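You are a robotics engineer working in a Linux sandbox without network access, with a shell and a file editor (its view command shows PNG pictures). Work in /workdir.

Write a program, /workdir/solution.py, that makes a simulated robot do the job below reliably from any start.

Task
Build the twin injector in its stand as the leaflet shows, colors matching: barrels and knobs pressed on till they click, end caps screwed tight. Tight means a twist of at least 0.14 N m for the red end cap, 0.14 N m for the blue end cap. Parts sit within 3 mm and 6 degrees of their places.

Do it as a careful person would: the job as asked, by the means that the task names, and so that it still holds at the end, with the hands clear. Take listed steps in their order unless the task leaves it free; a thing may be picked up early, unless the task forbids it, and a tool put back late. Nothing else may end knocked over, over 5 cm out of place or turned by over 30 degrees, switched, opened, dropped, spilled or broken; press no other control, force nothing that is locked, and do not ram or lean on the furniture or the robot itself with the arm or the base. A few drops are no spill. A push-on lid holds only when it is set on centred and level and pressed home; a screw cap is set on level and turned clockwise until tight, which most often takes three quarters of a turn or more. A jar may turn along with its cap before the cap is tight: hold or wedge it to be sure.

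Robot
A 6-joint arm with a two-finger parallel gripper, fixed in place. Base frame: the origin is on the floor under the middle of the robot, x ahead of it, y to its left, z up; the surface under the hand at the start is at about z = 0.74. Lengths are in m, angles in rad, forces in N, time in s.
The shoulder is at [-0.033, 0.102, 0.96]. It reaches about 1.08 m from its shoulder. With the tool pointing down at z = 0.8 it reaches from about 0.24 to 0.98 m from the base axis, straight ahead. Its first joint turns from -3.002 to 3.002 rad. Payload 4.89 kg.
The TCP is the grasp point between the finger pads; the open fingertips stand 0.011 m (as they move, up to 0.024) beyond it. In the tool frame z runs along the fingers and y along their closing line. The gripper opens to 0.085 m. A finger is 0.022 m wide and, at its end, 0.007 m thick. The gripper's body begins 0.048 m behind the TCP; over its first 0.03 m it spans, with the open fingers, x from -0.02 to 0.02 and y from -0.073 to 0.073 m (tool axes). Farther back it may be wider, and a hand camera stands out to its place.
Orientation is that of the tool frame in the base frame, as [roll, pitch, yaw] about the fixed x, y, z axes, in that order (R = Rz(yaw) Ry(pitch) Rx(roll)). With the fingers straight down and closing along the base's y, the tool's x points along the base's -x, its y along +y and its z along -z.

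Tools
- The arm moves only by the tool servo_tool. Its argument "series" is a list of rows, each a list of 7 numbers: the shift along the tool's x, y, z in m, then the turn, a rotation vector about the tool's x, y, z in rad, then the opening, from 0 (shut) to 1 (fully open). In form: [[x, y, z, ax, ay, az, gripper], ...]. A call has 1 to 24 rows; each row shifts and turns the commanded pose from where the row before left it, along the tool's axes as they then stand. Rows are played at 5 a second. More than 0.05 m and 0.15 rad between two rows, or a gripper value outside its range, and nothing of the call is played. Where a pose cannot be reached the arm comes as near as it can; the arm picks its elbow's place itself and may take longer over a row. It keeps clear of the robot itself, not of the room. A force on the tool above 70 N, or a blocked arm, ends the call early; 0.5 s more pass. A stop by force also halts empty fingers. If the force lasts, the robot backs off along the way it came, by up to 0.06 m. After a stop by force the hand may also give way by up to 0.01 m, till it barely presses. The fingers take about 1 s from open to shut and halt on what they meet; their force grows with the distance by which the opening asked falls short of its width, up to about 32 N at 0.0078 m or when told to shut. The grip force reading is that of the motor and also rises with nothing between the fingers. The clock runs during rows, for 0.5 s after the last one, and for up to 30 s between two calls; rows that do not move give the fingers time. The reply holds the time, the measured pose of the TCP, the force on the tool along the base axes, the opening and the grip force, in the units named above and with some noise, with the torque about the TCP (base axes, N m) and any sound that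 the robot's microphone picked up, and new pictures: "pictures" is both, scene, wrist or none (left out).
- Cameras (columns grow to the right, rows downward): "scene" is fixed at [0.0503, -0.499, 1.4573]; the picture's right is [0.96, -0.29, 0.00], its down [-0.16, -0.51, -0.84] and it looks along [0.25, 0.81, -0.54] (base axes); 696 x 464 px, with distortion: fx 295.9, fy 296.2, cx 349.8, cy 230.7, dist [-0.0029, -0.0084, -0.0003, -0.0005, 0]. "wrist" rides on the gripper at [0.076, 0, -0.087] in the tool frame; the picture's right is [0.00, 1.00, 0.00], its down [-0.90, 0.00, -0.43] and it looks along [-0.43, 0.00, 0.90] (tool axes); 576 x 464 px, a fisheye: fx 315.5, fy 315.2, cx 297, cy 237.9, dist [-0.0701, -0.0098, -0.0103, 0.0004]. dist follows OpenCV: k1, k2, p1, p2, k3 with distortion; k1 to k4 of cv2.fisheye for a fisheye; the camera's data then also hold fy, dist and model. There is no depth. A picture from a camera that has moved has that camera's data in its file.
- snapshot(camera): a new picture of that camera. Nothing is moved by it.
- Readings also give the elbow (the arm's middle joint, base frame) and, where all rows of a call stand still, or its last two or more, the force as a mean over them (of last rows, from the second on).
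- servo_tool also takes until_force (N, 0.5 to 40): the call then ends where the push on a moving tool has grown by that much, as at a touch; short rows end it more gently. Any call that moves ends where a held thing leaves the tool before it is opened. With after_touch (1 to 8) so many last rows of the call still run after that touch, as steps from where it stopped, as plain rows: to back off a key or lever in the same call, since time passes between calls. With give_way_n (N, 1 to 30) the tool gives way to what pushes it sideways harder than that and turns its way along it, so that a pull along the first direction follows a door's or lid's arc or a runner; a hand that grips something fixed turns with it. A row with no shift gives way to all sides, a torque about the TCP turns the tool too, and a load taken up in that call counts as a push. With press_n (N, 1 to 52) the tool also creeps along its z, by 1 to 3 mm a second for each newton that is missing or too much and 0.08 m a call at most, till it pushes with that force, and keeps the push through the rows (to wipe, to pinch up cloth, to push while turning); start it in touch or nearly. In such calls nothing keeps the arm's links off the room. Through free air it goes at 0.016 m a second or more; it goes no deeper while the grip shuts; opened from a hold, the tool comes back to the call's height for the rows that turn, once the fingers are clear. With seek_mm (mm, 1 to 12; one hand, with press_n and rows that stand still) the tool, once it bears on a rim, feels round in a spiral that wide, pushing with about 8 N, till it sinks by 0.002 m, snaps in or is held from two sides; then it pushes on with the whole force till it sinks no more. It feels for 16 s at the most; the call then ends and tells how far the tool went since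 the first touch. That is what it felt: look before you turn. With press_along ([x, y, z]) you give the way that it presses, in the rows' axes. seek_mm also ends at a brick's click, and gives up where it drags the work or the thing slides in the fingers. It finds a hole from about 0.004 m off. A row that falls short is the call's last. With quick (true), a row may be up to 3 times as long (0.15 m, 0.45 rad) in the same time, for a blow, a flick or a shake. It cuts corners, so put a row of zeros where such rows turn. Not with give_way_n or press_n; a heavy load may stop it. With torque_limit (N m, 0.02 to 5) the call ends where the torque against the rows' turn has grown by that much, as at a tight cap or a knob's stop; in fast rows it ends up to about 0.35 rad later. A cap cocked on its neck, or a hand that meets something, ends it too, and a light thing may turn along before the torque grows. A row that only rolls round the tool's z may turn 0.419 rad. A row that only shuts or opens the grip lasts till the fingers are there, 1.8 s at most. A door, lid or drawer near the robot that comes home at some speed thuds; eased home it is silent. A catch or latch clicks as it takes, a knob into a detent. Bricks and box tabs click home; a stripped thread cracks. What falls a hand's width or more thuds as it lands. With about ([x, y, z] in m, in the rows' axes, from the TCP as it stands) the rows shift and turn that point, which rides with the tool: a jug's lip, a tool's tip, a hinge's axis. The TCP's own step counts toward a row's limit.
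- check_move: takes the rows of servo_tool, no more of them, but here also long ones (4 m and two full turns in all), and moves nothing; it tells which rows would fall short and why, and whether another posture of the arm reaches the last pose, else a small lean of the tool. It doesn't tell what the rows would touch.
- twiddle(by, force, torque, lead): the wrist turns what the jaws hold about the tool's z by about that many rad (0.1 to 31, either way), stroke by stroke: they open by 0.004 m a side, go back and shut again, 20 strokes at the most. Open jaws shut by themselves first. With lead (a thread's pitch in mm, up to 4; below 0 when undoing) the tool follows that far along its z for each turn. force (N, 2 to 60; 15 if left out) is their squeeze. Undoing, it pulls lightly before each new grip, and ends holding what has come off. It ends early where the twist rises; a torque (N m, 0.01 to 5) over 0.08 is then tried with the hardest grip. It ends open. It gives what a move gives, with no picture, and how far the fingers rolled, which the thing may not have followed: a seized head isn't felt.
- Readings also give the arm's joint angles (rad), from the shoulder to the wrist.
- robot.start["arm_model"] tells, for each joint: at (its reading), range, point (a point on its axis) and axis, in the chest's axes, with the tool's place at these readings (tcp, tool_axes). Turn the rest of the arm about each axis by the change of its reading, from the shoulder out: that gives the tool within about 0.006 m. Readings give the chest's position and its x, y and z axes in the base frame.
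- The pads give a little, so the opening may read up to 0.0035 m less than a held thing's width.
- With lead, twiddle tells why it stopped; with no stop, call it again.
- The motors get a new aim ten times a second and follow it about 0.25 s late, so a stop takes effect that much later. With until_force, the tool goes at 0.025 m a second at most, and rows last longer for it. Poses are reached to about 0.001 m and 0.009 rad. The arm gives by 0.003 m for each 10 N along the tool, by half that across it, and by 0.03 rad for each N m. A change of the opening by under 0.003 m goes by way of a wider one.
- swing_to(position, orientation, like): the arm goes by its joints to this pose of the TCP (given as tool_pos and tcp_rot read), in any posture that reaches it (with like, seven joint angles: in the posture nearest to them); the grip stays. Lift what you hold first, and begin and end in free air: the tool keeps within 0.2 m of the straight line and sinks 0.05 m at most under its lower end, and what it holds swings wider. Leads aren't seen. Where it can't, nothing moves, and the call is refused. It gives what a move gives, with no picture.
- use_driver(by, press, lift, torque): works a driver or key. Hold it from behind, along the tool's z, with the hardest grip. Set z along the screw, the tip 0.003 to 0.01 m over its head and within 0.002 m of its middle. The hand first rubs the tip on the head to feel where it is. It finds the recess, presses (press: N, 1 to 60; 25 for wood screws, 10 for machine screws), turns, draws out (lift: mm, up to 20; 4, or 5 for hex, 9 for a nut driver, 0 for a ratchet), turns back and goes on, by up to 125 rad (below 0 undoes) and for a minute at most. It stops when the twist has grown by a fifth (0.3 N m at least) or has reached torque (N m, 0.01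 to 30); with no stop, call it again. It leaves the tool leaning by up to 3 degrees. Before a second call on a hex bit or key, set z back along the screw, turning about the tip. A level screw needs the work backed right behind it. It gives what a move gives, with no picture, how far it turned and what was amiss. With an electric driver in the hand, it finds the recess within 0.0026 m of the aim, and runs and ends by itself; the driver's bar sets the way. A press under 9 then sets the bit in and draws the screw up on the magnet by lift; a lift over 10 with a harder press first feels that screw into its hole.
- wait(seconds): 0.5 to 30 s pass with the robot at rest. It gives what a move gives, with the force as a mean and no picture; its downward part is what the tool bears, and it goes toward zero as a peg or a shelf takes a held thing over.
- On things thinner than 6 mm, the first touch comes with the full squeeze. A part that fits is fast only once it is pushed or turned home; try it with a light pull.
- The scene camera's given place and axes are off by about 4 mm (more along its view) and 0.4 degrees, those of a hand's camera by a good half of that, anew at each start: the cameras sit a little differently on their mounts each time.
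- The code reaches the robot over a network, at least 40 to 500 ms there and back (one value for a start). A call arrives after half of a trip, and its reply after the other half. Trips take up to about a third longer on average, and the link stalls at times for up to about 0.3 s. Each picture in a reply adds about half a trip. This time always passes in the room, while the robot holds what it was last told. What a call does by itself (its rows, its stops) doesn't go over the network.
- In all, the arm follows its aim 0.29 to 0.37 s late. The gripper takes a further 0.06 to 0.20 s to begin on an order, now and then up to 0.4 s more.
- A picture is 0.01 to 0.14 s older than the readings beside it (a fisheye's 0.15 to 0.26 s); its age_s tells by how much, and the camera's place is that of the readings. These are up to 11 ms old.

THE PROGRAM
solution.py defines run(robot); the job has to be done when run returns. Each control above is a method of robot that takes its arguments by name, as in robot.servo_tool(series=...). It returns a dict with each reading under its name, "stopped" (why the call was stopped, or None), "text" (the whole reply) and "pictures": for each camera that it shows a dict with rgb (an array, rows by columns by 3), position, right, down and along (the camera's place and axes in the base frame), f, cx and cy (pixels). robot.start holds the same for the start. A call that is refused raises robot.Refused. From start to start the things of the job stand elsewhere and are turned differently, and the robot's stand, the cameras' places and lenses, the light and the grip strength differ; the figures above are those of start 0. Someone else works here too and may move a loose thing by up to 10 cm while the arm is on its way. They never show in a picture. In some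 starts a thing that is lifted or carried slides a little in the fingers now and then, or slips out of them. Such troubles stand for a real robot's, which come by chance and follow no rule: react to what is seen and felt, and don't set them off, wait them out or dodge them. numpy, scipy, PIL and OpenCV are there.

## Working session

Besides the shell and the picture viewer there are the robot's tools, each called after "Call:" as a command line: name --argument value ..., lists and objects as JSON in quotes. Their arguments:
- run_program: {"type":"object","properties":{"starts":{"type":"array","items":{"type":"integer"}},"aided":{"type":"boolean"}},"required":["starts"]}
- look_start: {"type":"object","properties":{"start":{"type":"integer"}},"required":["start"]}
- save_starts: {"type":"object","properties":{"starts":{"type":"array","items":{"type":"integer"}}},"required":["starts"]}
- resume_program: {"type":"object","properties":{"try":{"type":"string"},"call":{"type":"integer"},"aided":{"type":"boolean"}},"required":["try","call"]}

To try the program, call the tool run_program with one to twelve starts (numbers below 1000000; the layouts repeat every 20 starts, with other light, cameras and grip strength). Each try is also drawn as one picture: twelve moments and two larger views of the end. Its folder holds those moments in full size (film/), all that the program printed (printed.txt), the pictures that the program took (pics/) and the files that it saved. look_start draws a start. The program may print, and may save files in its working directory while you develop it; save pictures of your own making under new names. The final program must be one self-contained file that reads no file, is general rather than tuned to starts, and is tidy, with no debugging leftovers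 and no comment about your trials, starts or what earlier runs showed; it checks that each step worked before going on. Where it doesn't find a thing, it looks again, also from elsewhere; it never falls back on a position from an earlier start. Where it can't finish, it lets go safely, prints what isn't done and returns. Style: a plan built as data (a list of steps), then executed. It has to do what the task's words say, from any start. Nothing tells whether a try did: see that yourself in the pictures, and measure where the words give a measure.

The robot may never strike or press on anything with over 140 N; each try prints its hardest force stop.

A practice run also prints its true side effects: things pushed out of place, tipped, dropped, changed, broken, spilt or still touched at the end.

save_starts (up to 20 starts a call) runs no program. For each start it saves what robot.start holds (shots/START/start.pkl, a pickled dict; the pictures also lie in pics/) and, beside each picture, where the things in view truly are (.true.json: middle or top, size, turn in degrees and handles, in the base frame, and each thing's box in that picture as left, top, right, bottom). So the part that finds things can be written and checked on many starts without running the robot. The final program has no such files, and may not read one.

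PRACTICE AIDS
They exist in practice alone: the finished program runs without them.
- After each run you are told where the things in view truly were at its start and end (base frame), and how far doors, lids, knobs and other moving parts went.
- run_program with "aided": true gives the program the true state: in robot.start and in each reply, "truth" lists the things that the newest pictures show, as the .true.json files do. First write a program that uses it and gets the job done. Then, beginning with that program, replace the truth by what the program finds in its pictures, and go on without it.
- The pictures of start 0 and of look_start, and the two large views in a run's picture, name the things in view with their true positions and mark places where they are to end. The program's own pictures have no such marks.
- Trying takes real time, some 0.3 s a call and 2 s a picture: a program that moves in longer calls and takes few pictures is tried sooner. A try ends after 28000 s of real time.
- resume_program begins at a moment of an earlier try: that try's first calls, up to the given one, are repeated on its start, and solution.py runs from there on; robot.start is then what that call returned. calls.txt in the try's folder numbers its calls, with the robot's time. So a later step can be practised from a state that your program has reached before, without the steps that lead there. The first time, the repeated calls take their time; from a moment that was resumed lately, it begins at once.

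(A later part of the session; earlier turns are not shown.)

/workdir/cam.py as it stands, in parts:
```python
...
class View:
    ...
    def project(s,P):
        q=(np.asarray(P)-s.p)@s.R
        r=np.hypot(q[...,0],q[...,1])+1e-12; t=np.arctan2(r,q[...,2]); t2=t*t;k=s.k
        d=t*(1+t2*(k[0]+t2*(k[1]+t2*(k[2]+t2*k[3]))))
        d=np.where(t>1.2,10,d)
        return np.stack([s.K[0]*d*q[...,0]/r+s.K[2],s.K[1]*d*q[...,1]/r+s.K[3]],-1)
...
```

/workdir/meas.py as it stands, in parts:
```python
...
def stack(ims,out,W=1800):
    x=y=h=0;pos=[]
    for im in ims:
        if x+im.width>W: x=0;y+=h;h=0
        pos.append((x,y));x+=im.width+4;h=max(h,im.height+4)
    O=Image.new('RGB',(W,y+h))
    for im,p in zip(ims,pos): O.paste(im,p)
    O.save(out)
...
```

Call:
run_program --starts '[0,1,2,3,4,5,6,7,8,9]' --aided true

```text
start 0: the program ran to its end; ended at 40 s after 14 calls; force stops 0; side effects: none; picture: runs/008_start0/film.png
truly, at the start (base frame, m): injector stand middle [0.618, 0.187, 0.766], turned 142.0 degrees; blending block middle [0.241, 0.337, 0.765], turned -171.0 degrees; plunger middle [0.846, 0.159, 0.817], turned 102.0 degrees; plunger middle [0.908, 0.054, 0.817], turned 169.0 degrees; gold yoke middle [0.703, 0.027, 0.746], turned 141.0 degrees; red barrel middle [0.608, 0.45, 0.799], turned -167.0 degrees; red end cap middle [0.453, 0.122, 0.749], turned 127.0 degrees; push-on knob middle [0.57, 0.03, 0.752], turned 2.0 degrees; blue barrel middle [0.511, 0.294, 0.799], turned 113.0 degrees; blue end cap middle [0.735, 0.29, 0.749], turned -102.0 degrees; push-on knob middle [0.871, -0.004, 0.752], turned -118.0 degrees; barrel board middle [0.352, 0.377, 0.751], turned -50.0 degrees
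truly, at the end (base frame, m): injector stand middle [0.618, 0.187, 0.766], turned 142.0 degrees; blending block middle [0.241, 0.337, 0.765], turned -171.0 degrees; plunger middle [0.846, 0.159, 0.817], turned 102.0 degrees; plunger middle [0.908, 0.054, 0.817], turned 169.0 degrees; gold yoke middle [0.703, 0.027, 0.746], turned 141.0 degrees; red barrel middle [0.608, 0.45, 0.799], turned -167.0 degrees; red end cap middle [0.453, 0.122, 0.749], turned 127.0 degrees; push-on knob middle [0.57, 0.03, 0.752], turned 2.0 degrees; blue barrel middle [0.511, 0.294, 0.799], turned 113.0 degrees; blue end cap middle [0.735, 0.29, 0.749], turned -102.0 degrees; push-on knob middle [0.871, -0.004, 0.752], turned -118.0 degrees; leaflet middle [0.836, 0.44, 0.873], turned -47.0 degrees

start 1: the program ran to its end; ended at 41 s after 14 calls; force stops 0; side effects: none; picture: runs/008_start1/film.png
truly, at the start (base frame, m): injector stand middle [0.627, 0.111, 0.766], turned -180.0 degrees; blending block middle [0.295, 0.288, 0.765], turned -138.0 degrees; plunger middle [0.751, -0.159, 0.817], turned -161.0 degrees; plunger middle [0.618, 0.377, 0.817], turned -146.0 degrees; gold yoke middle [0.898, 0.03, 0.746], turned -9.0 degrees; red barrel middle [0.729, 0.281, 0.799], turned 27.0 degrees; red end cap middle [0.615, -0.089, 0.749], turned 170.0 degrees; push-on knob middle [0.762, -0.027, 0.752], turned 37.0 degrees; blue barrel middle [0.554, 0.443, 0.799], turned -101.0 degrees; blue end cap middle [0.781, -0.224, 0.749], turned 45.0 degrees; push-on knob middle [0.868, -0.142, 0.752], turned -174.0 degrees; barrel board middle [0.385, 0.362, 0.751], turned -47.0 degrees; leaflet middle [0.818, 0.44, 0.873], turned -44.0 degrees
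truly, at the end (base frame, m): injector stand middle [0.627, 0.111, 0.766], turned -180.0 degrees; blending block middle [0.295, 0.288, 0.765], turned -138.0 degrees; plunger middle [0.751, -0.159, 0.817], turned -161.0 degrees; plunger middle [0.618, 0.377, 0.817], turned -146.0 degrees; gold yoke middle [0.898, 0.03, 0.746], turned -9.0 degrees; red barrel middle [0.729, 0.281, 0.799], turned 27.0 degrees; red end cap middle [0.615, -0.089, 0.749], turned 170.0 degrees; push-on knob middle [0.762, -0.027, 0.752], turned 37.0 degrees; blue barrel middle [0.554, 0.443, 0.799], turned -101.0 degrees; blue end cap middle [0.781, -0.224, 0.749], turned 45.0 degrees; push-on knob middle [0.868, -0.142, 0.752], turned -174.0 degrees

start 2: the program ran to its end; ended at 38 s after 14 calls; force stops 0; side effects: none; picture: runs/008_start2/film.png
truly, at the start (base frame, m): injector stand middle [0.755, 0.086, 0.766], turned -49.0 degrees; blending block middle [0.695, 0.257, 0.764], turned -46.0 degrees; plunger middle [0.912, 0.168, 0.817], turned 108.0 degrees; plunger middle [0.954, 0.008, 0.817], turned 162.0 degrees; gold yoke middle [0.625, 0.067, 0.746], turned 133.0 degrees; red barrel middle [0.853, 0.209, 0.799], turned -107.0 degrees; red end cap middle [0.922, -0.083, 0.749], turned -141.0 degrees; push-on knob middle [0.814, -0.087, 0.752], turned 98.0 degrees; blue barrel middle [0.455, 0.162, 0.799], turned -81.0 degrees; blue end cap middle [1.044, -0.185, 0.749], turned -31.0 degrees; push-on knob middle [0.977, 0.193, 0.752], turned 53.0 degrees; barrel board middle [0.502, 0.318, 0.751], turned -45.0 degrees
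truly, at the end (base frame, m): injector stand middle [0.755, 0.086, 0.766], turned -49.0 degrees; blending block middle [0.695, 0.257, 0.764], turned -46.0 degrees; plunger middle [0.912, 0.168, 0.817], turned 108.0 degrees; plunger middle [0.954, 0.008, 0.817], turned 162.0 degrees; gold yoke middle [0.625, 0.067, 0.746], turned 133.0 degrees; red barrel middle [0.853, 0.209, 0.799], turned -107.0 degrees; red end cap middle [0.922, -0.083, 0.749], turned -141.0 degrees; push-on knob middle [0.814, -0.087, 0.752], turned 98.0 degrees; blue barrel middle [0.455, 0.162, 0.799], turned -81.0 degrees; blue end cap middle [1.044, -0.185, 0.749], turned -31.0 degrees; push-on knob middle [0.977, 0.193, 0.752], turned 53.0 degrees

start 3: the program ran to its end; ended at 40 s after 14 calls; force stops 0; side effects: none; picture: runs/008_start3/film.png
truly, at the start (base frame, m): injector stand middle [0.599, 0.222, 0.766], turned -130.0 degrees; blending block middle [0.431, 0.584, 0.765], turned 78.0 degrees; plunger middle [0.638, 0.062, 0.817], turned -62.0 degrees; plunger middle [0.721, -0.152, 0.817], turned -18.0 degrees; gold yoke middle [0.777, -0.042, 0.746], turned 82.0 degrees; red barrel middle [0.732, 0.084, 0.799], turned -108.0 degrees; red end cap middle [0.525, 0.046, 0.749], turned 145.0 degrees; push-on knob middle [0.887, -0.161, 0.752], turned -12.0 degrees; blue barrel middle [0.486, 0.292, 0.799], turned 46.0 degrees; blue end cap middle [0.874, 0.087, 0.749], turned -20.0 degrees; push-on knob middle [0.849, 0.024, 0.752], turned -144.0 degrees
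truly, at the end (base frame, m): injector stand middle [0.599, 0.222, 0.766], turned -130.0 degrees; blending block middle [0.431, 0.584, 0.765], turned 78.0 degrees; plunger middle [0.638, 0.062, 0.817], turned -62.0 degrees; plunger middle [0.721, -0.152, 0.817], turned -18.0 degrees; gold yoke middle [0.777, -0.042, 0.746], turned 82.0 degrees; red barrel middle [0.732, 0.084, 0.799], turned -108.0 degrees; red end cap middle [0.525, 0.046, 0.749], turned 145.0 degrees; push-on knob middle [0.887, -0.161, 0.752], turned -12.0 degrees; blue barrel middle [0.486, 0.292, 0.799], turned 46.0 degrees; blue end cap middle [0.874, 0.087, 0.749], turned -20.0 degrees; push-on knob middle [0.849, 0.024, 0.752], turned -144.0 degrees; leaflet middle [0.837, 0.404, 0.873], turned -52.0 degrees; barrel board middle [0.411, 0.418, 0.751], turned -46.0 degrees

start 4: the program ran to its end; ended at 37 s after 14 calls; force stops 0; side effects: none; picture: runs/008_start4/film.png
truly, at the start (base frame, m): injector stand middle [0.658, 0.195, 0.766], turned -52.0 degrees; blending block middle [0.592, 0.367, 0.762], turned 122.0 degrees; plunger middle [0.653, 0.345, 0.817], turned 35.0 degrees; plunger middle [0.741, 0.287, 0.817], turned 175.0 degrees; gold yoke middle [0.872, 0.209, 0.746], turned -72.0 degrees; red barrel middle [0.752, 0.074, 0.799], turned -168.0 degrees; red end cap middle [0.52, 0.144, 0.749], turned -32.0 degrees; push-on knob middle [1.047, -0.05, 0.752], turned 26.0 degrees; blue barrel middle [0.515, 0.578, 0.799], turned 113.0 degrees; blue end cap middle [0.673, -0.01, 0.749], turned -64.0 degrees; push-on knob middle [0.882, 0.075, 0.752], turned 26.0 degrees
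truly, at the end (base frame, m): injector stand middle [0.658, 0.195, 0.766], turned -52.0 degrees; blending block middle [0.592, 0.367, 0.762], turned 122.0 degrees; plunger middle [0.653, 0.345, 0.817], turned 35.0 degrees; plunger middle [0.741, 0.287, 0.817], turned 175.0 degrees; gold yoke middle [0.872, 0.209, 0.746], turned -72.0 degrees; red barrel middle [0.752, 0.074, 0.799], turned -168.0 degrees; red end cap middle [0.52, 0.144, 0.749], turned -32.0 degrees; push-on knob middle [1.047, -0.05, 0.752], turned 26.0 degrees; blue barrel middle [0.515, 0.578, 0.799], turned 113.0 degrees; blue end cap middle [0.673, -0.01, 0.749], turned -64.0 degrees; push-on knob middle [0.882, 0.075, 0.752], turned 26.0 degrees; barrel board middle [0.455, 0.318, 0.751], turned -55.0 degrees; leaflet middle [0.91, 0.396, 0.873], turned -42.0 degrees

start 5: the program ran to its end; ended at 40 s after 14 calls; force stops 0; side effects: none; picture: runs/008_start5/film.png
truly, at the start (base frame, m): injector stand middle [0.551, 0.054, 0.766], turned 145.0 degrees; blending block middle [0.489, 0.391, 0.764], turned -27.0 degrees; plunger middle [0.761, 0.107, 0.817], turned -52.0 degrees; plunger middle [0.694, -0.218, 0.817], turned 42.0 degrees; gold yoke middle [0.827, -0.098, 0.746], turned -105.0 degrees; red barrel middle [0.631, 0.139, 0.799], turned 156.0 degrees; red end cap middle [0.728, 0.018, 0.749], turned -101.0 degrees; push-on knob middle [1.002, 0.054, 0.752], turned -96.0 degrees; blue barrel middle [0.693, 0.174, 0.799], turned 51.0 degrees; blue end cap middle [0.603, -0.125, 0.749], turned -137.0 degrees; push-on knob middle [0.681, 0.09, 0.752], turned -38.0 degrees
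truly, at the end (base frame, m): injector stand middle [0.551, 0.054, 0.766], turned 145.0 degrees; blending block middle [0.489, 0.391, 0.764], turned -27.0 degrees; plunger middle [0.761, 0.107, 0.817], turned -52.0 degrees; plunger middle [0.694, -0.218, 0.817], turned 42.0 degrees; gold yoke middle [0.827, -0.098, 0.746], turned -105.0 degrees; red barrel middle [0.631, 0.139, 0.799], turned 156.0 degrees; red end cap middle [0.728, 0.018, 0.749], turned -101.0 degrees; push-on knob middle [1.002, 0.054, 0.752], turned -96.0 degrees; blue barrel middle [0.693, 0.174, 0.799], turned 51.0 degrees; blue end cap middle [0.603, -0.125, 0.749], turned -137.0 degrees; push-on knob middle [0.681, 0.09, 0.752], turned -38.0 degrees; barrel board middle [0.396, 0.283, 0.751], turned -45.0 degrees

start 6: the program ran to its end; ended at 44 s after 14 calls; force stops 0; side effects: none; picture: runs/008_start6/film.png
truly, at the start (base frame, m): injector stand middle [0.868, 0.026, 0.766], turned -125.0 degrees; blending block middle [0.755, 0.136, 0.764], turned -131.0 degrees; plunger middle [0.662, -0.079, 0.817], turned -62.0 degrees; plunger middle [0.699, -0.14, 0.817], turned -22.0 degrees; gold yoke middle [0.586, -0.192, 0.746], turned 117.0 degrees; red barrel middle [0.796, 0.232, 0.799], turned -50.0 degrees; red end cap middle [0.63, -0.007, 0.749], turned 101.0 degrees; push-on knob middle [0.73, -0.019, 0.752], turned 148.0 degrees; blue barrel middle [0.839, 0.303, 0.799], turned 63.0 degrees; blue end cap middle [0.778, -0.214, 0.749], turned 1.0 degrees; push-on knob middle [0.898, -0.12, 0.752], turned -81.0 degrees
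truly, at the end (base frame, m): injector stand middle [0.868, 0.026, 0.766], turned -125.0 degrees; blending block middle [0.755, 0.136, 0.764], turned -131.0 degrees; plunger middle [0.662, -0.079, 0.817], turned -62.0 degrees; plunger middle [0.699, -0.14, 0.817], turned -22.0 degrees; gold yoke middle [0.586, -0.192, 0.746], turned 117.0 degrees; red barrel middle [0.796, 0.232, 0.799], turned -50.0 degrees; red end cap middle [0.63, -0.007, 0.749], turned 101.0 degrees; push-on knob middle [0.73, -0.019, 0.752], turned 148.0 degrees; blue barrel middle [0.839, 0.303, 0.799], turned 63.0 degrees; blue end cap middle [0.778, -0.214, 0.749], turned 1.0 degrees; push-on knob middle [0.898, -0.12, 0.752], turned -81.0 degrees; leaflet middle [1.0, -0.248, 0.873], turned -135.0 degrees; barrel board middle [0.99, 0.24, 0.751], turned -135.0 degrees

start 7: the program ran to its end; ended at 37 s after 14 calls; force stops 0; side effects: none; picture: runs/008_start7/film.png
truly, at the start (base frame, m): injector stand middle [0.604, 0.393, 0.766], turned -141.0 degrees; blending block middle [0.361, 0.46, 0.766], turned -45.0 degrees; plunger middle [0.673, 0.144, 0.817], turned -8.0 degrees; plunger middle [0.824, -0.091, 0.817], turned -161.0 degrees; gold yoke middle [0.898, -0.013, 0.746], turned 42.0 degrees; red barrel middle [0.302, 0.677, 0.759], turned -132.0 degrees; red end cap middle [0.804, 0.308, 0.749], turned 21.0 degrees; push-on knob middle [0.623, 0.228, 0.752], turned 91.0 degrees; blue barrel middle [0.271, 0.412, 0.799], turned -146.0 degrees; blue end cap middle [0.767, 0.113, 0.749], turned 24.0 degrees; push-on knob middle [0.836, 0.24, 0.752], turned 99.0 degrees
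truly, at the end (base frame, m): injector stand middle [0.604, 0.393, 0.766], turned -141.0 degrees; blending block middle [0.361, 0.46, 0.766], turned -45.0 degrees; plunger middle [0.673, 0.144, 0.817], turned -8.0 degrees; plunger middle [0.824, -0.091, 0.817], turned -161.0 degrees; red barrel middle [0.302, 0.677, 0.759], turned -132.0 degrees; red end cap middle [0.804, 0.308, 0.749], turned 21.0 degrees; push-on knob middle [0.623, 0.228, 0.752], turned 91.0 degrees; blue barrel middle [0.271, 0.412, 0.799], turned -146.0 degrees; blue end cap middle [0.767, 0.113, 0.749], turned 24.0 degrees; push-on knob middle [0.836, 0.24, 0.752], turned 99.0 degrees; leaflet middle [0.788, 0.594, 0.873], turned -49.0 degrees; barrel board middle [0.396, 0.495, 0.751], turned -45.0 degrees

start 8: the program ran to its end; ended at 40 s after 14 calls; force stops 0; side effects: none; picture: runs/008_start8/film.png
truly, at the start (base frame, m): injector stand middle [0.593, 0.106, 0.766], turned -131.0 degrees; blending block middle [0.506, 0.457, 0.764], turned -125.0 degrees; plunger middle [0.848, -0.266, 0.817], turned 77.0 degrees; plunger middle [0.818, -0.032, 0.817], turned -178.0 degrees; gold yoke middle [0.822, 0.107, 0.746], turned 106.0 degrees; red barrel middle [0.652, 0.362, 0.799], turned 73.0 degrees; red end cap middle [0.958, 0.0, 0.749], turned -73.0 degrees; push-on knob middle [0.759, -0.192, 0.752], turned 5.0 degrees; blue barrel middle [0.416, 0.109, 0.799], turned -129.0 degrees; blue end cap middle [0.787, -0.105, 0.749], turned -9.0 degrees; push-on knob middle [0.664, -0.059, 0.752], turned -54.0 degrees; barrel board middle [0.467, 0.283, 0.751], turned -45.0 degrees
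truly, at the end (base frame, m): injector stand middle [0.593, 0.106, 0.766], turned -131.0 degrees; blending block middle [0.506, 0.457, 0.764], turned -125.0 degrees; plunger middle [0.848, -0.266, 0.817], turned 77.0 degrees; plunger middle [0.818, -0.032, 0.817], turned -178.0 degrees; gold yoke middle [0.822, 0.107, 0.746], turned 106.0 degrees; red barrel middle [0.652, 0.362, 0.799], turned 73.0 degrees; red end cap middle [0.958, 0.0, 0.749], turned -73.0 degrees; push-on knob middle [0.759, -0.192, 0.752], turned 5.0 degrees; blue barrel middle [0.416, 0.109, 0.799], turned -129.0 degrees; blue end cap middle [0.787, -0.105, 0.749], turned -9.0 degrees; push-on knob middle [0.664, -0.059, 0.752], turned -54.0 degrees; barrel board middle [0.467, 0.283, 0.751], turned -45.0 degrees

start 9: the program ran to its end; ended at 38 s after 14 calls; force stops 0; side effects: none; picture: runs/008_start9/film.png
truly, at the start (base frame, m): injector stand middle [0.743, 0.075, 0.766], turned 110.0 degrees; blending block middle [0.672, 0.324, 0.764], turned -45.0 degrees; plunger middle [0.605, -0.074, 0.817], turned 162.0 degrees; plunger middle [0.772, -0.21, 0.817], turned -61.0 degrees; gold yoke middle [0.728, -0.109, 0.746], turned -32.0 degrees; red barrel middle [0.574, 0.133, 0.799], turned 29.0 degrees; red end cap middle [0.902, -0.002, 0.749], turned -66.0 degrees; push-on knob middle [0.942, -0.16, 0.752], turned 117.0 degrees; blue barrel middle [0.472, 0.09, 0.799], turned 175.0 degrees; blue end cap middle [0.842, -0.312, 0.749], turned -77.0 degrees; push-on knob middle [0.881, -0.086, 0.752], turned 152.0 degrees; barrel board middle [0.467, 0.283, 0.751], turned -45.0 degrees
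truly, at the end (base frame, m): injector stand middle [0.743, 0.075, 0.766], turned 110.0 degrees; blending block middle [0.672, 0.324, 0.764], turned -45.0 degrees; plunger middle [0.605, -0.074, 0.817], turned 162.0 degrees; plunger middle [0.772, -0.21, 0.817], turned -61.0 degrees; gold yoke middle [0.728, -0.109, 0.746], turned -32.0 degrees; red barrel middle [0.574, 0.133, 0.799], turned 29.0 degrees; red end cap middle [0.902, -0.002, 0.749], turned -66.0 degrees; push-on knob middle [0.942, -0.16, 0.752], turned 117.0 degrees; blue barrel middle [0.472, 0.09, 0.799], turned 175.0 degrees; blue end cap middle [0.842, -0.312, 0.749], turned -77.0 degrees; push-on knob middle [0.881, -0.086, 0.752], turned 152.0 degrees; leaflet middle [0.959, 0.3, 0.873], turned -44.0 degrees
```

Call:
run_program --starts '[10,11,12,13,14,15,16,17,18,19]' --aided true

```text
start 10: the program ran to its end; ended at 43 s after 14 calls; force stops 0; side effects: none; picture: runs/009_start10/film.png
truly, at the start (base frame, m): injector stand middle [0.621, 0.195, 0.766], turned -142.0 degrees; blending block middle [0.696, 0.347, 0.764], turned -75.0 degrees; plunger middle [0.763, 0.278, 0.817], turned -147.0 degrees; plunger middle [0.724, 0.044, 0.817], turned -166.0 degrees; gold yoke middle [0.954, -0.172, 0.746], turned 152.0 degrees; red barrel middle [0.496, 0.131, 0.799], turned -178.0 degrees; red end cap middle [0.858, -0.039, 0.749], turned -11.0 degrees; push-on knob middle [0.819, -0.089, 0.752], turned 45.0 degrees; blue barrel middle [0.352, 0.292, 0.799], turned -136.0 degrees; blue end cap middle [0.988, -0.087, 0.749], turned -163.0 degrees; push-on knob middle [0.716, -0.033, 0.752], turned -87.0 degrees; barrel board middle [0.467, 0.354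, 0.751], turned -45.0 degrees
truly, at the end (base frame, m): injector stand middle [0.621, 0.195, 0.766], turned -142.0 degrees; blending block middle [0.696, 0.347, 0.764], turned -75.0 degrees; plunger middle [0.763, 0.278, 0.817], turned -147.0 degrees; plunger middle [0.724, 0.044, 0.817], turned -166.0 degrees; gold yoke middle [0.954, -0.172, 0.746], turned 152.0 degrees; red barrel middle [0.496, 0.131, 0.799], turned -178.0 degrees; red end cap middle [0.858, -0.039, 0.749], turned -11.0 degrees; push-on knob middle [0.819, -0.089, 0.752], turned 45.0 degrees; blue barrel middle [0.352, 0.292, 0.799], turned -136.0 degrees; blue end cap middle [0.988, -0.087, 0.749], turned -163.0 degrees; push-on knob middle [0.716, -0.033, 0.752], turned -87.0 degrees; barrel board middle [0.467, 0.354, 0.751], turned -45.0 degrees

start 11: the program ran to its end; ended at 39 s after 14 calls; force stops 0; side effects: none; picture: runs/009_start11/film.png
truly, at the start (base frame, m): injector stand middle [0.649, 0.225, 0.766], turned -55.0 degrees; blending block middle [0.44, 0.102, 0.764], turned 156.0 degrees; plunger middle [0.613, -0.147, 0.817], turned -67.0 degrees; plunger middle [0.842, -0.199, 0.817], turned -123.0 degrees; gold yoke middle [0.716, -0.028, 0.746], turned -167.0 degrees; red barrel middle [0.514, 0.359, 0.799], turned 30.0 degrees; red end cap middle [0.607, -0.018, 0.749], turned -130.0 degrees; push-on knob middle [0.63, 0.06, 0.752], turned -67.0 degrees; blue barrel middle [0.483, 0.196, 0.799], turned 130.0 degrees; blue end cap middle [0.848, -0.031, 0.749], turned 44.0 degrees; push-on knob middle [0.745, 0.13, 0.752], turned -135.0 degrees
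truly, at the end (base frame, m): injector stand middle [0.649, 0.225, 0.766], turned -55.0 degrees; blending block middle [0.44, 0.102, 0.764], turned 156.0 degrees; plunger middle [0.613, -0.147, 0.817], turned -67.0 degrees; plunger middle [0.842, -0.199, 0.817], turned -123.0 degrees; gold yoke middle [0.716, -0.028, 0.746], turned -167.0 degrees; red barrel middle [0.514, 0.359, 0.799], turned 30.0 degrees; red end cap middle [0.607, -0.018, 0.749], turned -130.0 degrees; push-on knob middle [0.63, 0.06, 0.752], turned -67.0 degrees; blue barrel middle [0.483, 0.196, 0.799], turned 130.0 degrees; blue end cap middle [0.848, -0.031, 0.749], turned 44.0 degrees; push-on knob middle [0.745, 0.13, 0.752], turned -135.0 degrees; leaflet middle [0.74, 0.406, 0.873], turned -46.0 degrees; barrel board middle [0.361, 0.318, 0.751], turned -45.0 degrees

start 12: the program ran to its end; ended at 38 s after 14 calls; force stops 0; side effects: none; picture: runs/009_start12/film.png
truly, at the start (base frame, m): injector stand middle [0.772, 0.248, 0.766], turned 11.0 degrees; blending block middle [0.598, 0.571, 0.765], turned 93.0 degrees; plunger middle [0.959, 0.061, 0.817], turned -6.0 degrees; plunger middle [0.828, 0.062, 0.817], turned -86.0 degrees; gold yoke middle [0.902, 0.164, 0.746], turned 36.0 degrees; red barrel middle [0.585, 0.124, 0.799], turned -41.0 degrees; red end cap middle [0.679, 0.075, 0.749], turned -48.0 degrees; push-on knob middle [0.987, 0.15, 0.752], turned 76.0 degrees; blue barrel middle [0.42, 0.28, 0.799], turned 19.0 degrees; blue end cap middle [0.914, -0.002, 0.749], turned 151.0 degrees; push-on knob middle [0.986, -0.061, 0.752], turned -102.0 degrees; barrel board middle [0.597, 0.43, 0.751], turned -14.0 degrees
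truly, at the end (base frame, m): injector stand middle [0.772, 0.248, 0.766], turned 11.0 degrees; blending block middle [0.598, 0.571, 0.765], turned 93.0 degrees; plunger middle [0.959, 0.061, 0.817], turned -6.0 degrees; plunger middle [0.828, 0.062, 0.817], turned -86.0 degrees; gold yoke middle [0.902, 0.164, 0.746], turned 36.0 degrees; red barrel middle [0.585, 0.124, 0.799], turned -41.0 degrees; red end cap middle [0.679, 0.075, 0.749], turned -48.0 degrees; push-on knob middle [0.987, 0.15, 0.752], turned 76.0 degrees; blue barrel middle [0.42, 0.28, 0.799], turned 19.0 degrees; blue end cap middle [0.914, -0.002, 0.749], turned 151.0 degrees; push-on knob middle [0.986, -0.061, 0.752], turned -102.0 degrees; barrel board middle [0.597, 0.43, 0.751], turned -14.0 degrees; leaflet middle [0.932, 0.482, 0.873], turned -45.0 degrees

start 13: the program ran to its end; ended at 39 s after 14 calls; force stops 0; side effects: none; picture: runs/009_start13/film.png
truly, at the start (base frame, m): injector stand middle [0.67, -0.245, 0.766], turned -120.0 degrees; blending block middle [0.429, -0.105, 0.764], turned -177.0 degrees; plunger middle [0.521, -0.271, 0.817], turned -42.0 degrees; plunger middle [0.682, -0.4, 0.817], turned 138.0 degrees; gold yoke middle [0.619, -0.586, 0.746], turned 90.0 degrees; red barrel middle [0.626, 0.147, 0.799], turned 62.0 degrees; red end cap middle [0.452, -0.209, 0.749], turned -167.0 degrees; push-on knob middle [0.547, -0.345, 0.752], turned 82.0 degrees; blue barrel middle [0.383, 0.073, 0.799], turned 151.0 degrees; blue end cap middle [0.522, -0.463, 0.749], turned -12.0 degrees; push-on knob middle [0.592, -0.713, 0.752], turned -6.0 degrees; barrel board middle [0.53, 0.02, 0.751], turned -90.0 degrees
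truly, at the end (base frame, m): injector stand middle [0.67, -0.245, 0.766], turned -120.0 degrees; blending block middle [0.429, -0.105, 0.764], turned -177.0 degrees; plunger middle [0.521, -0.271, 0.817], turned -42.0 degrees; plunger middle [0.682, -0.4, 0.817], turned 138.0 degrees; gold yoke middle [0.619, -0.586, 0.746], turned 90.0 degrees; red barrel middle [0.626, 0.147, 0.799], turned 62.0 degrees; red end cap middle [0.452, -0.209, 0.749], turned -167.0 degrees; push-on knob middle [0.547, -0.345, 0.752], turned 82.0 degrees; blue barrel middle [0.383, 0.073, 0.799], turned 151.0 degrees; blue end cap middle [0.522, -0.463, 0.749], turned -12.0 degrees; push-on knob middle [0.592, -0.713, 0.752], turned -6.0 degrees; leaflet middle [0.9, -0.262, 0.873], turned -92.0 degrees; barrel board middle [0.53, 0.02, 0.751], turned -90.0 degrees

start 14: the program ran to its end; ended at 45 s after 14 calls; force stops 0; side effects: none; picture: runs/009_start14/film.png
truly, at the start (base frame, m): injector stand middle [0.607, 0.198, 0.766], turned 31.0 degrees; blending block middle [0.212, 0.293, 0.765], turned 45.0 degrees; plunger middle [0.72, -0.17, 0.817], turned -42.0 degrees; plunger middle [0.868, 0.14, 0.817], turned -43.0 degrees; gold yoke middle [0.543, -0.035, 0.746], turned -171.0 degrees; red barrel middle [0.426, 0.163, 0.799], turned -10.0 degrees; red end cap middle [0.612, -0.11, 0.749], turned -1.0 degrees; push-on knob middle [0.666, -0.189, 0.752], turned -64.0 degrees; blue barrel middle [0.524, 0.387, 0.799], turned 64.0 degrees; blue end cap middle [0.503, 0.085, 0.749], turned 139.0 degrees; push-on knob middle [0.719, 0.105, 0.752], turned 140.0 degrees; barrel board middle [0.345, 0.337, 0.751], turned -32.0 degrees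; leaflet middle [0.742, 0.398, 0.873], turned -43.0 degrees
truly, at the end (base frame, m): injector stand middle [0.607, 0.198, 0.766], turned 31.0 degrees; blending block middle [0.212, 0.293, 0.765], turned 45.0 degrees; plunger middle [0.72, -0.17, 0.817], turned -42.0 degrees; plunger middle [0.868, 0.14, 0.817], turned -43.0 degrees; gold yoke middle [0.543, -0.035, 0.746], turned -171.0 degrees; red barrel middle [0.426, 0.163, 0.799], turned -10.0 degrees; red end cap middle [0.612, -0.11, 0.749], turned -1.0 degrees; push-on knob middle [0.666, -0.189, 0.752], turned -64.0 degrees; blue barrel middle [0.524, 0.387, 0.799], turned 64.0 degrees; blue end cap middle [0.503, 0.085, 0.749], turned 139.0 degrees; push-on knob middle [0.719, 0.105, 0.752], turned 140.0 degrees; leaflet middle [0.742, 0.398, 0.873], turned -43.0 degrees; barrel board middle [0.345, 0.337, 0.751], turned -32.0 degrees

start 15: the program ran to its end; ended at 38 s after 14 calls; force stops 0; side effects: none; picture: runs/009_start15/film.png
truly, at the start (base frame, m): injector stand middle [0.612, 0.11, 0.766], turned -170.0 degrees; blending block middle [0.736, 0.269, 0.764], turned 141.0 degrees; plunger middle [0.774, 0.048, 0.817], turned -99.0 degrees; plunger middle [0.829, 0.218, 0.817], turned -78.0 degrees; gold yoke middle [0.87, -0.068, 0.746], turned -51.0 degrees; red barrel middle [0.603, 0.411, 0.799], turned -60.0 degrees; red end cap middle [0.996, -0.113, 0.749], turned -5.0 degrees; push-on knob middle [0.729, -0.09, 0.752], turned -72.0 degrees; blue barrel middle [0.484, 0.487, 0.759], turned 134.0 degrees; blue end cap middle [0.969, 0.186, 0.749], turned -125.0 degrees; push-on knob middle [0.646, -0.05, 0.752], turned 64.0 degrees; barrel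 board middle [0.393, 0.325, 0.751], turned -45.0 degrees
truly, at the end (base frame, m): injector stand middle [0.612, 0.11, 0.766], turned -170.0 degrees; blending block middle [0.736, 0.269, 0.764], turned 141.0 degrees; plunger middle [0.774, 0.048, 0.817], turned -99.0 degrees; plunger middle [0.829, 0.218, 0.817], turned -78.0 degrees; gold yoke middle [0.87, -0.068, 0.746], turned -51.0 degrees; red barrel middle [0.603, 0.411, 0.799], turned -60.0 degrees; red end cap middle [0.996, -0.113, 0.749], turned -5.0 degrees; push-on knob middle [0.729, -0.09, 0.752], turned -72.0 degrees; blue barrel middle [0.484, 0.487, 0.759], turned 134.0 degrees; blue end cap middle [0.969, 0.186, 0.749], turned -125.0 degrees; push-on knob middle [0.646, -0.05, 0.752], turned 64.0 degrees; barrel board middle [0.393, 0.325, 0.751], turned -45.0 degrees

start 16: the program ran to its end; ended at 40 s after 14 calls; force stops 0; side effects: none; picture: runs/009_start16/film.png
truly, at the start (base frame, m): injector stand middle [0.713, 0.327, 0.766], turned 131.0 degrees; blending block middle [0.481, 0.652, 0.765], turned -176.0 degrees; plunger middle [0.667, 0.169, 0.817], turned -29.0 degrees; plunger middle [0.803, -0.061, 0.817], turned 27.0 degrees; gold yoke middle [0.619, 0.052, 0.746], turned 77.0 degrees; red barrel middle [0.531, 0.322, 0.799], turned -115.0 degrees; red end cap middle [0.576, 0.234, 0.749], turned -63.0 degrees; push-on knob middle [0.762, -0.029, 0.752], turned -132.0 degrees; blue barrel middle [0.362, 0.33, 0.799], turned -111.0 degrees; blue end cap middle [0.835, 0.128, 0.749], turned 127.0 degrees; push-on knob middle [0.75, 0.104, 0.752], turned -73.0 degrees
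truly, at the end (base frame, m): injector stand middle [0.713, 0.327, 0.766], turned 131.0 degrees; blending block middle [0.481, 0.652, 0.765], turned -176.0 degrees; plunger middle [0.667, 0.169, 0.817], turned -29.0 degrees; plunger middle [0.803, -0.061, 0.817], turned 27.0 degrees; gold yoke middle [0.619, 0.052, 0.746], turned 77.0 degrees; red barrel middle [0.531, 0.322, 0.799], turned -115.0 degrees; red end cap middle [0.576, 0.234, 0.749], turned -63.0 degrees; push-on knob middle [0.762, -0.029, 0.752], turned -132.0 degrees; blue barrel middle [0.362, 0.33, 0.799], turned -111.0 degrees; blue end cap middle [0.835, 0.128, 0.749], turned 127.0 degrees; push-on knob middle [0.75, 0.104, 0.752], turned -73.0 degrees; leaflet middle [0.852, 0.525, 0.873], turned -42.0 degrees

start 17: the program ran to its end; ended at 37 s after 14 calls; force stops 0; side effects: none; picture: runs/009_start17/film.png
truly, at the start (base frame, m): injector stand middle [0.621, -0.052, 0.766], turned 134.0 degrees; blending block middle [0.531, 0.367, 0.764], turned -171.0 degrees; plunger middle [0.677, -0.182, 0.817], turned -41.0 degrees; plunger middle [0.769, 0.065, 0.817], turned 76.0 degrees; gold yoke middle [0.49, 0.081, 0.746], turned -145.0 degrees; red barrel middle [0.638, 0.277, 0.799], turned 178.0 degrees; red end cap middle [0.741, -0.008, 0.749], turned -15.0 degrees; push-on knob middle [0.748, -0.179, 0.752], turned -109.0 degrees; blue barrel middle [0.452, 0.182, 0.799], turned 21.0 degrees; blue end cap middle [0.777, -0.073, 0.749], turned -136.0 degrees; push-on knob middle [0.809, 0.134, 0.752], turned 62.0 degrees; barrel board middle [0.361, 0.318, 0.751], turned -45.0 degrees
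truly, at the end (base frame, m): injector stand middle [0.621, -0.052, 0.766], turned 134.0 degrees; blending block middle [0.531, 0.367, 0.764], turned -171.0 degrees; plunger middle [0.677, -0.182, 0.817], turned -41.0 degrees; plunger middle [0.769, 0.065, 0.817], turned 76.0 degrees; gold yoke middle [0.49, 0.081, 0.746], turned -145.0 degrees; red barrel middle [0.638, 0.277, 0.799], turned 178.0 degrees; red end cap middle [0.741, -0.008, 0.749], turned -15.0 degrees; push-on knob middle [0.748, -0.179, 0.752], turned -109.0 degrees; blue barrel middle [0.452, 0.182, 0.799], turned 21.0 degrees; blue end cap middle [0.777, -0.073, 0.749], turned -136.0 degrees; push-on knob middle [0.809, 0.134, 0.752], turned 62.0 degrees

start 18: the program ran to its end; ended at 44 s after 14 calls; force stops 0; side effects: none; picture: runs/009_start18/film.png
truly, at the start (base frame, m): injector stand middle [0.766, 0.224, 0.766], turned -128.0 degrees; blending block middle [0.46, 0.326, 0.764], turned -126.0 degrees; plunger middle [0.699, 0.001, 0.817], turned 87.0 degrees; plunger middle [0.596, 0.267, 0.817], turned -12.0 degrees; gold yoke middle [0.788, -0.037, 0.746], turned 25.0 degrees; red barrel middle [0.646, 0.32, 0.799], turned 24.0 degrees; red end cap middle [0.895, 0.058, 0.749], turned -59.0 degrees; push-on knob middle [0.64, 0.157, 0.752], turned 74.0 degrees; blue barrel middle [0.504, 0.224, 0.799], turned 123.0 degrees; blue end cap middle [0.586, 0.423, 0.749], turned -114.0 degrees; push-on knob middle [0.62, 0.076, 0.752], turned -70.0 degrees
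truly, at the end (base frame, m): injector stand middle [0.766, 0.224, 0.766], turned -128.0 degrees; blending block middle [0.46, 0.326, 0.764], turned -126.0 degrees; plunger middle [0.699, 0.001, 0.817], turned 87.0 degrees; plunger middle [0.596, 0.267, 0.817], turned -12.0 degrees; gold yoke middle [0.788, -0.037, 0.746], turned 25.0 degrees; red barrel middle [0.646, 0.32, 0.799], turned 24.0 degrees; red end cap middle [0.895, 0.058, 0.749], turned -59.0 degrees; push-on knob middle [0.64, 0.157, 0.752], turned 74.0 degrees; blue barrel middle [0.504, 0.224, 0.799], turned 123.0 degrees; blue end cap middle [0.586, 0.423, 0.749], turned -114.0 degrees; push-on knob middle [0.62, 0.076, 0.752], turned -70.0 degrees; leaflet middle [0.942, 0.477, 0.873], turned -40.0 degrees

start 19: the program ran to its end; ended at 41 s after 14 calls; force stops 0; side effects: none; picture: runs/009_start19/film.png
truly, at the start (base frame, m): injector stand middle [0.714, 0.096, 0.766], turned 20.0 degrees; blending block middle [0.549, 0.165, 0.764], turned -96.0 degrees; plunger middle [0.627, -0.028, 0.817], turned -6.0 degrees; plunger middle [0.887, 0.038, 0.817], turned -123.0 degrees; gold yoke middle [0.81, -0.052, 0.746], turned -178.0 degrees; red barrel middle [0.585, 0.534, 0.799], turned 135.0 degrees; red end cap middle [0.892, -0.271, 0.749], turned -117.0 degrees; push-on knob middle [0.567, 0.049, 0.752], turned -176.0 degrees; blue barrel middle [0.641, 0.256, 0.799], turned 130.0 degrees; blue end cap middle [0.949, -0.004, 0.749], turned 7.0 degrees; push-on knob middle [0.742, -0.124, 0.752], turned -64.0 degrees; barrel board middle [0.467, 0.354, 0.751], turned -45.0 degrees
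truly, at the end (base frame, m): injector stand middle [0.714, 0.096, 0.766], turned 20.0 degrees; blending block middle [0.549, 0.165, 0.764], turned -96.0 degrees; plunger middle [0.627, -0.028, 0.817], turned -6.0 degrees; plunger middle [0.887, 0.038, 0.817], turned -123.0 degrees; gold yoke middle [0.81, -0.052, 0.746], turned -178.0 degrees; red barrel middle [0.585, 0.534, 0.799], turned 135.0 degrees; red end cap middle [0.892, -0.271, 0.749], turned -117.0 degrees; push-on knob middle [0.567, 0.049, 0.752], turned -176.0 degrees; blue barrel middle [0.641, 0.256, 0.799], turned 130.0 degrees; blue end cap middle [0.949, -0.004, 0.749], turned 7.0 degrees; push-on knob middle [0.742, -0.124, 0.752], turned -64.0 degrees; leaflet middle [0.931, 0.276, 0.873], turned -39.0 degrees
```

```bash
cd /workdir
rm -f v/*.png; python3 - <<'E'
import pickle,numpy as np
from PIL import Image
log=pickle.load(open('runs/008_start2/log.pkl','rb'))
P=[r['pictures']['wrist']['rgb'] for t,r in log if t in('survey','stand')]
W=Image.new('RGB',(400*5,322*3))
for i,p in enumerate(P): W.paste(Image.fromarray(p).resize((400,322),Image.LANCZOS),(400*(i%5),322*(i//5)))
W.save('v/a.png')
E
```

```text
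(no output)
```

View /workdir/v/a.png

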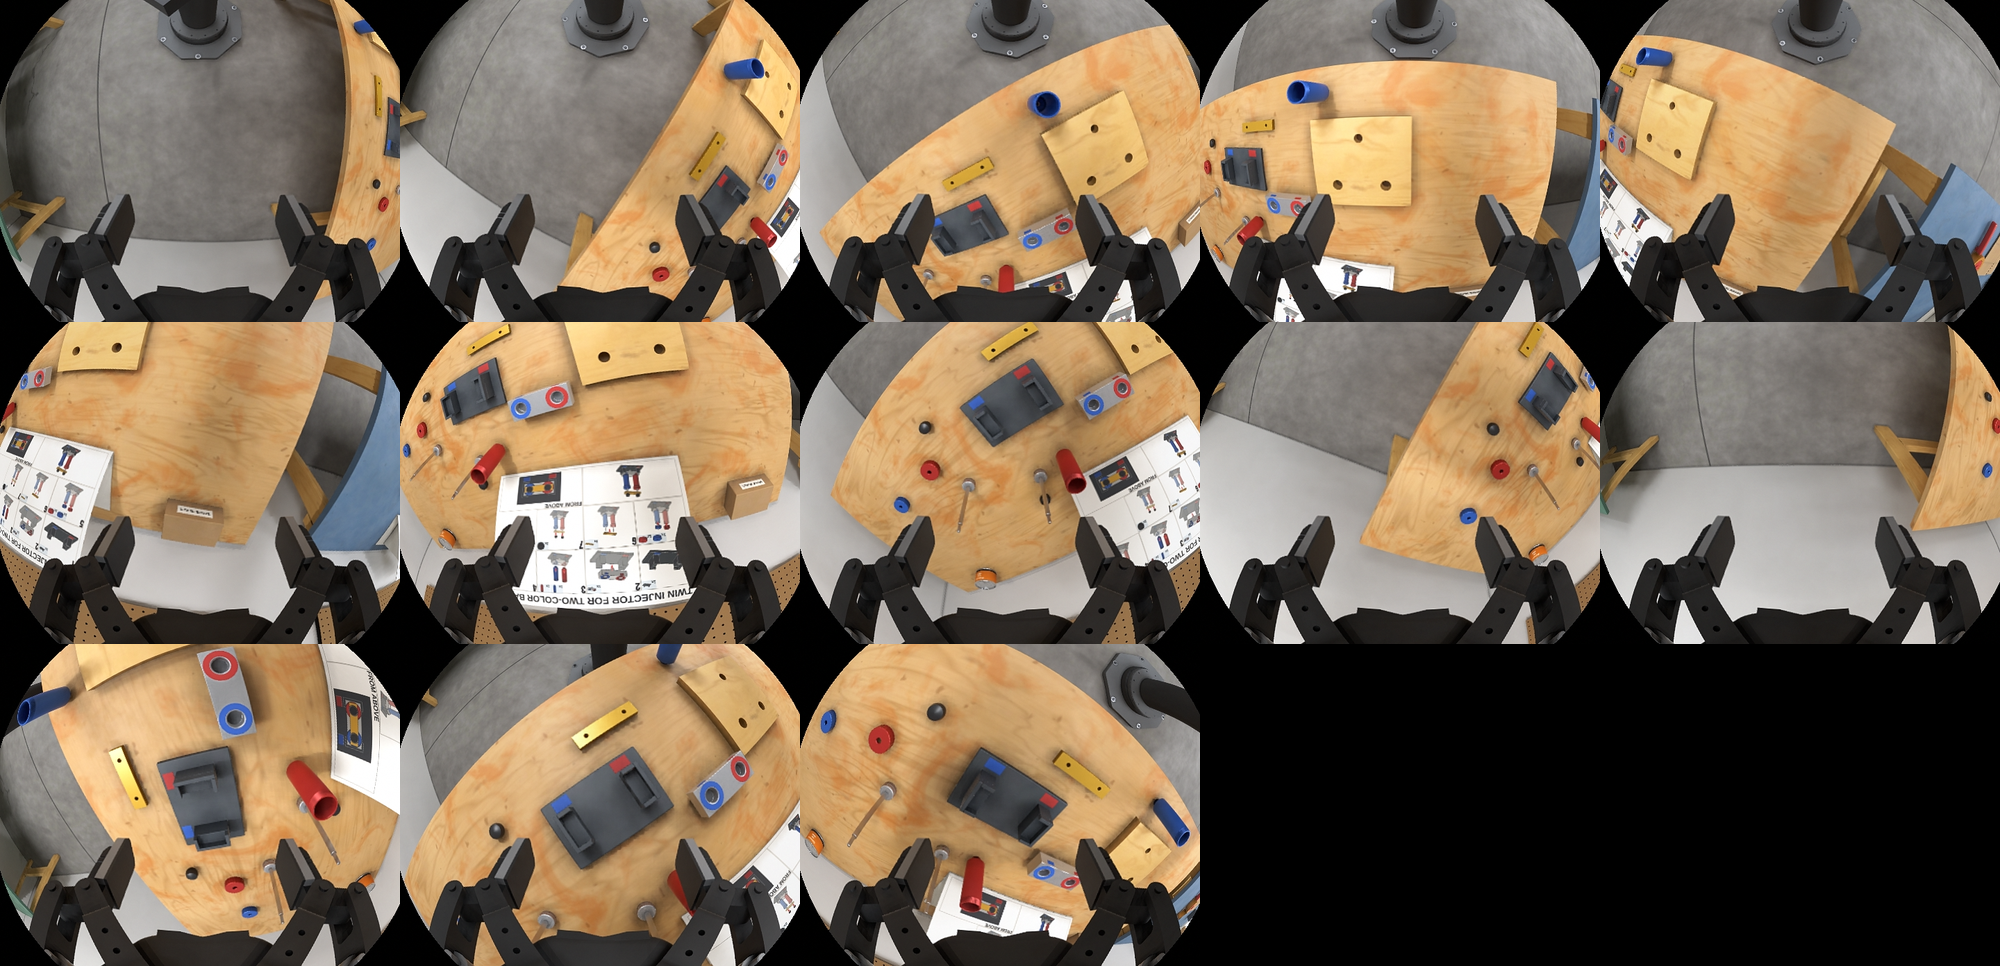

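```bash
cd /workdir; cat > data.py <<'E'
import pickle,glob,numpy as np
def survey(s):
    log=pickle.load(open(glob.glob(f'runs/00[89]_start{s}/log.pkl')[0],'rb'))
    T=[]
    for t,r in log:
        for x in r.get('truth',[]):
            if not any(x['name']==y['name'] and np.linalg.norm(np.subtract(x['centre'],y['centre']))<0.01 for y in T): T.append(x)
    return [r for t,r in log if t=='survey'],[r for t,r in log if t=='stand'],T,log[0][1]
E
cat > col1.py <<'E'
from cam import *; from data import *
import matplotlib
E
python3 -c "import matplotlib" ; cat > col1.py <<'E'
from cam import *; from data import *
np.set_printoptions(precision=2,suppress=True,linewidth=200)
D={}
for s in range(20):
    A,B,T,_=survey(s)
    V=[View(r['pictures']['wrist']) for r in A+B]
    f=lambda x:(np.log(x[...,0]/x[...,1]),np.log(x[...,2]/x[...,1]),np.log(x[...,1]))
    W=[];Ls=[]
    for v in V:
        x=v.rgb[:280:3,::3].astype(float)+8; a,b,l=f(x); m=(a>0.08)&(a<0.6)&(b<-0.2)&(b>-0.9)&(l>4.2)
        W.append(np.stack([a[m],b[m],l[m]],1)); Ls.append(np.median(l[m]))
    w=np.median(np.concatenate(W),0)
    print(s,w,np.exp(Ls).round(0).astype(int), np.percentile(np.concatenate(W)[:,:2]-w[:2],[2,98],axis=0).T.ravel())
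    for t in T:
        c=np.array(t['centre']);n=t['name'];y=np.radians(t['yaw']);ex=np.array([np.cos(y),np.sin(y),0]);ey=np.array([-ex[1],ex[0],0])
        if t['tilt']>3: continue
        P={'injector stand':[[0,0.04,0.748],[0,0,0.748]],'blending block':[[0,0,0.788]],'plunger':[[0.01,0,0.754],[-0.01,0,0.754],[0,0.01,0.754],[0,-0.01,.754]],'gold yoke':[[0,0,0.752],[0.02,0,0.752]],'push-on knob':[[0,0,0.755]],'barrel board':[[0.08,0.07,0.762],[-0.08,0.07,0.762],[0,0,0.762]],'leaflet':[[0.17,0.01,0.87]]}.get(n,[[0.014,0,0.758],[-0.014,0,0.758]] if 'cap' in n else [[0,0,0.80]])
        for p in P:
            p=np.r_[c[:2],0]+p[0]*ex+p[1]*ey+[0,0,p[2]]
            for v,l in zip(V,Ls):
                u=v.project(p)
                if 60<u[0]<516 and 20<u[1]<270:
                    D.setdefault(n,[]).append(np.array(f(v.rgb[int(u[1]+.5),int(u[0]+.5)].astype(float)+8))-[w[0],w[1],l])
for n,d in D.items():
    d=np.array(d); print(n.ljust(15),len(d),*[np.percentile(d[:,i],[3,10,50,90,97]) for i in range(3)])
E
python3 col1.py
```

```text
0 [ 0.25 -0.41  5.12] [158 164 168 177 186 167 164 170 150 155 179 173 162] [-0.06  0.13 -0.13  0.12]
1 [ 0.3  -0.45  4.95] [120 148 141 150 155 136 128 146 132 129 144 156 143] [-0.05  0.13 -0.13  0.12]
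2 [ 0.23 -0.39  5.16] [169 176 186 189 180 164 177 167 165 170 177 175 171] [-0.07  0.12 -0.18  0.12]
3 [ 0.24 -0.39  5.06] [155 145 173 164 163 152 154 155 144 139 163 184 158] [-0.05  0.12 -0.13  0.12]
4 [ 0.24 -0.42  5.05] [144 141 167 178 170 159 143 151 138 138 158 161 162] [-0.06  0.12 -0.14  0.13]
5 [ 0.26 -0.44  4.9 ] [135 120 146 152 136 123 121 128 127 127 149 154 132] [-0.05  0.13 -0.13  0.13]
6 [ 0.27 -0.43  4.89] [149 129 122 130 122 129 132 136 131 124 141 148 137] [-0.06  0.12 -0.14  0.13]
7 [ 0.27 -0.47  4.96] [157 148 155 152 162 136 146 128 124 126 137 158 140] [-0.05  0.13 -0.13  0.14]
8 [ 0.25 -0.44  4.78] [104 111 128 124 131 112 113 113 109 105 130 138 119] [-0.05  0.13 -0.13  0.12]
9 [ 0.28 -0.48  5.06] [161 155 166 165 170 155 153 166 141 133 158 157 153] [-0.06  0.12 -0.15  0.15]
10 [ 0.31 -0.45  5.09] [158 139 178 172 170 164 162 149 152 157 165 164 169] [-0.07  0.12 -0.13  0.13]
11 [ 0.25 -0.39  4.93] [147 141 143 145 134 118 132 145 132 137 137 168 135] [-0.06  0.13 -0.13  0.13]
12 [ 0.32 -0.48  4.94] [152 147 136 149 155 129 135 144 140 149 135 138 146] [-0.06  0.13 -0.14  0.15]
13 [ 0.24 -0.39  4.86] [128 149 142 131 126 120 125 125 135 123 126 126 123] [-0.05  0.13 -0.14  0.11]
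14 [ 0.34 -0.48  5.  ] [136 142 155 169 162 148 139 140 139 133 163 154 150] [-0.07  0.13 -0.14  0.14]
15 [ 0.24 -0.44  4.85] [129 130 134 143 132 130 122 122 122 134 127 134 114] [-0.05  0.12 -0.13  0.13]
16 [ 0.26 -0.43  4.94] [131 140 142 144 156 147 137 135 122 121 159 138 135] [-0.05  0.13 -0.13  0.13]
17 [ 0.25 -0.37  5.07] [138 160 165 181 180 140 164 160 148 147 155 165 156] [-0.05  0.12 -0.14  0.11]
18 [ 0.26 -0.44  4.95] [161 146 152 154 152 142 148 134 134 138 122 142 135] [-0.05  0.12 -0.12  0.13]
19 [ 0.24 -0.43  4.81] [133 129 134 138 145 114 119 123 103 107 120 126 121] [-0.06  0.13 -0.14  0.14]
injector stand  276 [-0.31 -0.3  -0.28 -0.27 -0.26] [0.44 0.44 0.46 0.48 0.48] [-0.85 -0.78 -0.61 -0.48 -0.4 ]
plunger         689 [-0.26 -0.25 -0.22 -0.09 -0.03] [0.19 0.27 0.4  0.43 0.44] [-0.54 -0.37 -0.13  0.2   0.45]
gold yoke       156 [-0.05 -0.01  0.02  0.06  0.07] [-0.74 -0.7  -0.63 -0.48 -0.35] [-0.28 -0.21 -0.07  0.12  0.23]
red barrel      85 [0.68 0.85 0.97 1.02 1.1 ] [0.06 0.12 0.21 0.35 0.44] [-2.76 -1.84 -1.33 -1.16 -1.1 ]
red end cap     193 [0.54 0.66 0.86 0.94 0.97] [0.2  0.28 0.33 0.38 0.39] [-1.2  -1.17 -0.98 -0.54 -0.32]
push-on knob    164 [-0.27 -0.26 -0.24 -0.2  -0.02] [0.35 0.4  0.43 0.45 0.46] [-1.14 -1.07 -0.76 -0.27 -0.09]
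blue barrel     85 [-0.76 -0.74 -0.63 -0.46 -0.19] [0.81 0.85 0.97 1.08 1.39] [-2.73 -2.43 -0.82 -0.66 -0.63]
blue end cap    139 [-0.79 -0.77 -0.74 -0.65 -0.2 ] [0.54 0.99 1.03 1.05 1.06] [-0.76 -0.69 -0.53 -0.37 -0.31]
barrel board    241 [-0.05 -0.03 -0.02 -0.01  0.  ] [-0.12 -0.11 -0.08 -0.06 -0.02] [-0.15 -0.03  0.08  0.2   0.24]
blending block  55 [-0.27 -0.27 -0.25 -0.21 -0.2 ] [0.39 0.39 0.42 0.44 0.45] [-0.14 -0.1   0.01  0.43  0.62]
seal carton     7 [-0.02 -0.01 -0.01 -0.   -0.  ] [0.08 0.08 0.08 0.1  0.1 ] [-0.23 -0.2  -0.15 -0.1  -0.09]
leaflet         5 [-0.23 -0.23 -0.22 -0.21 -0.21] [0.35 0.36 0.37 0.38 0.38] [0.22 0.23 0.48 0.52 0.53]
seal grease tin 1 [-0.21 -0.21 -0.21 -0.21 -0.21] [0.36 0.36 0.36 0.36 0.36] [-0.05 -0.05 -0.05 -0.05 -0.05]Traceback (most recent call last):
  File "<string>", line 1, in <module>
    import matplotlib
ModuleNotFoundError: No module named 'matplotlib'
```

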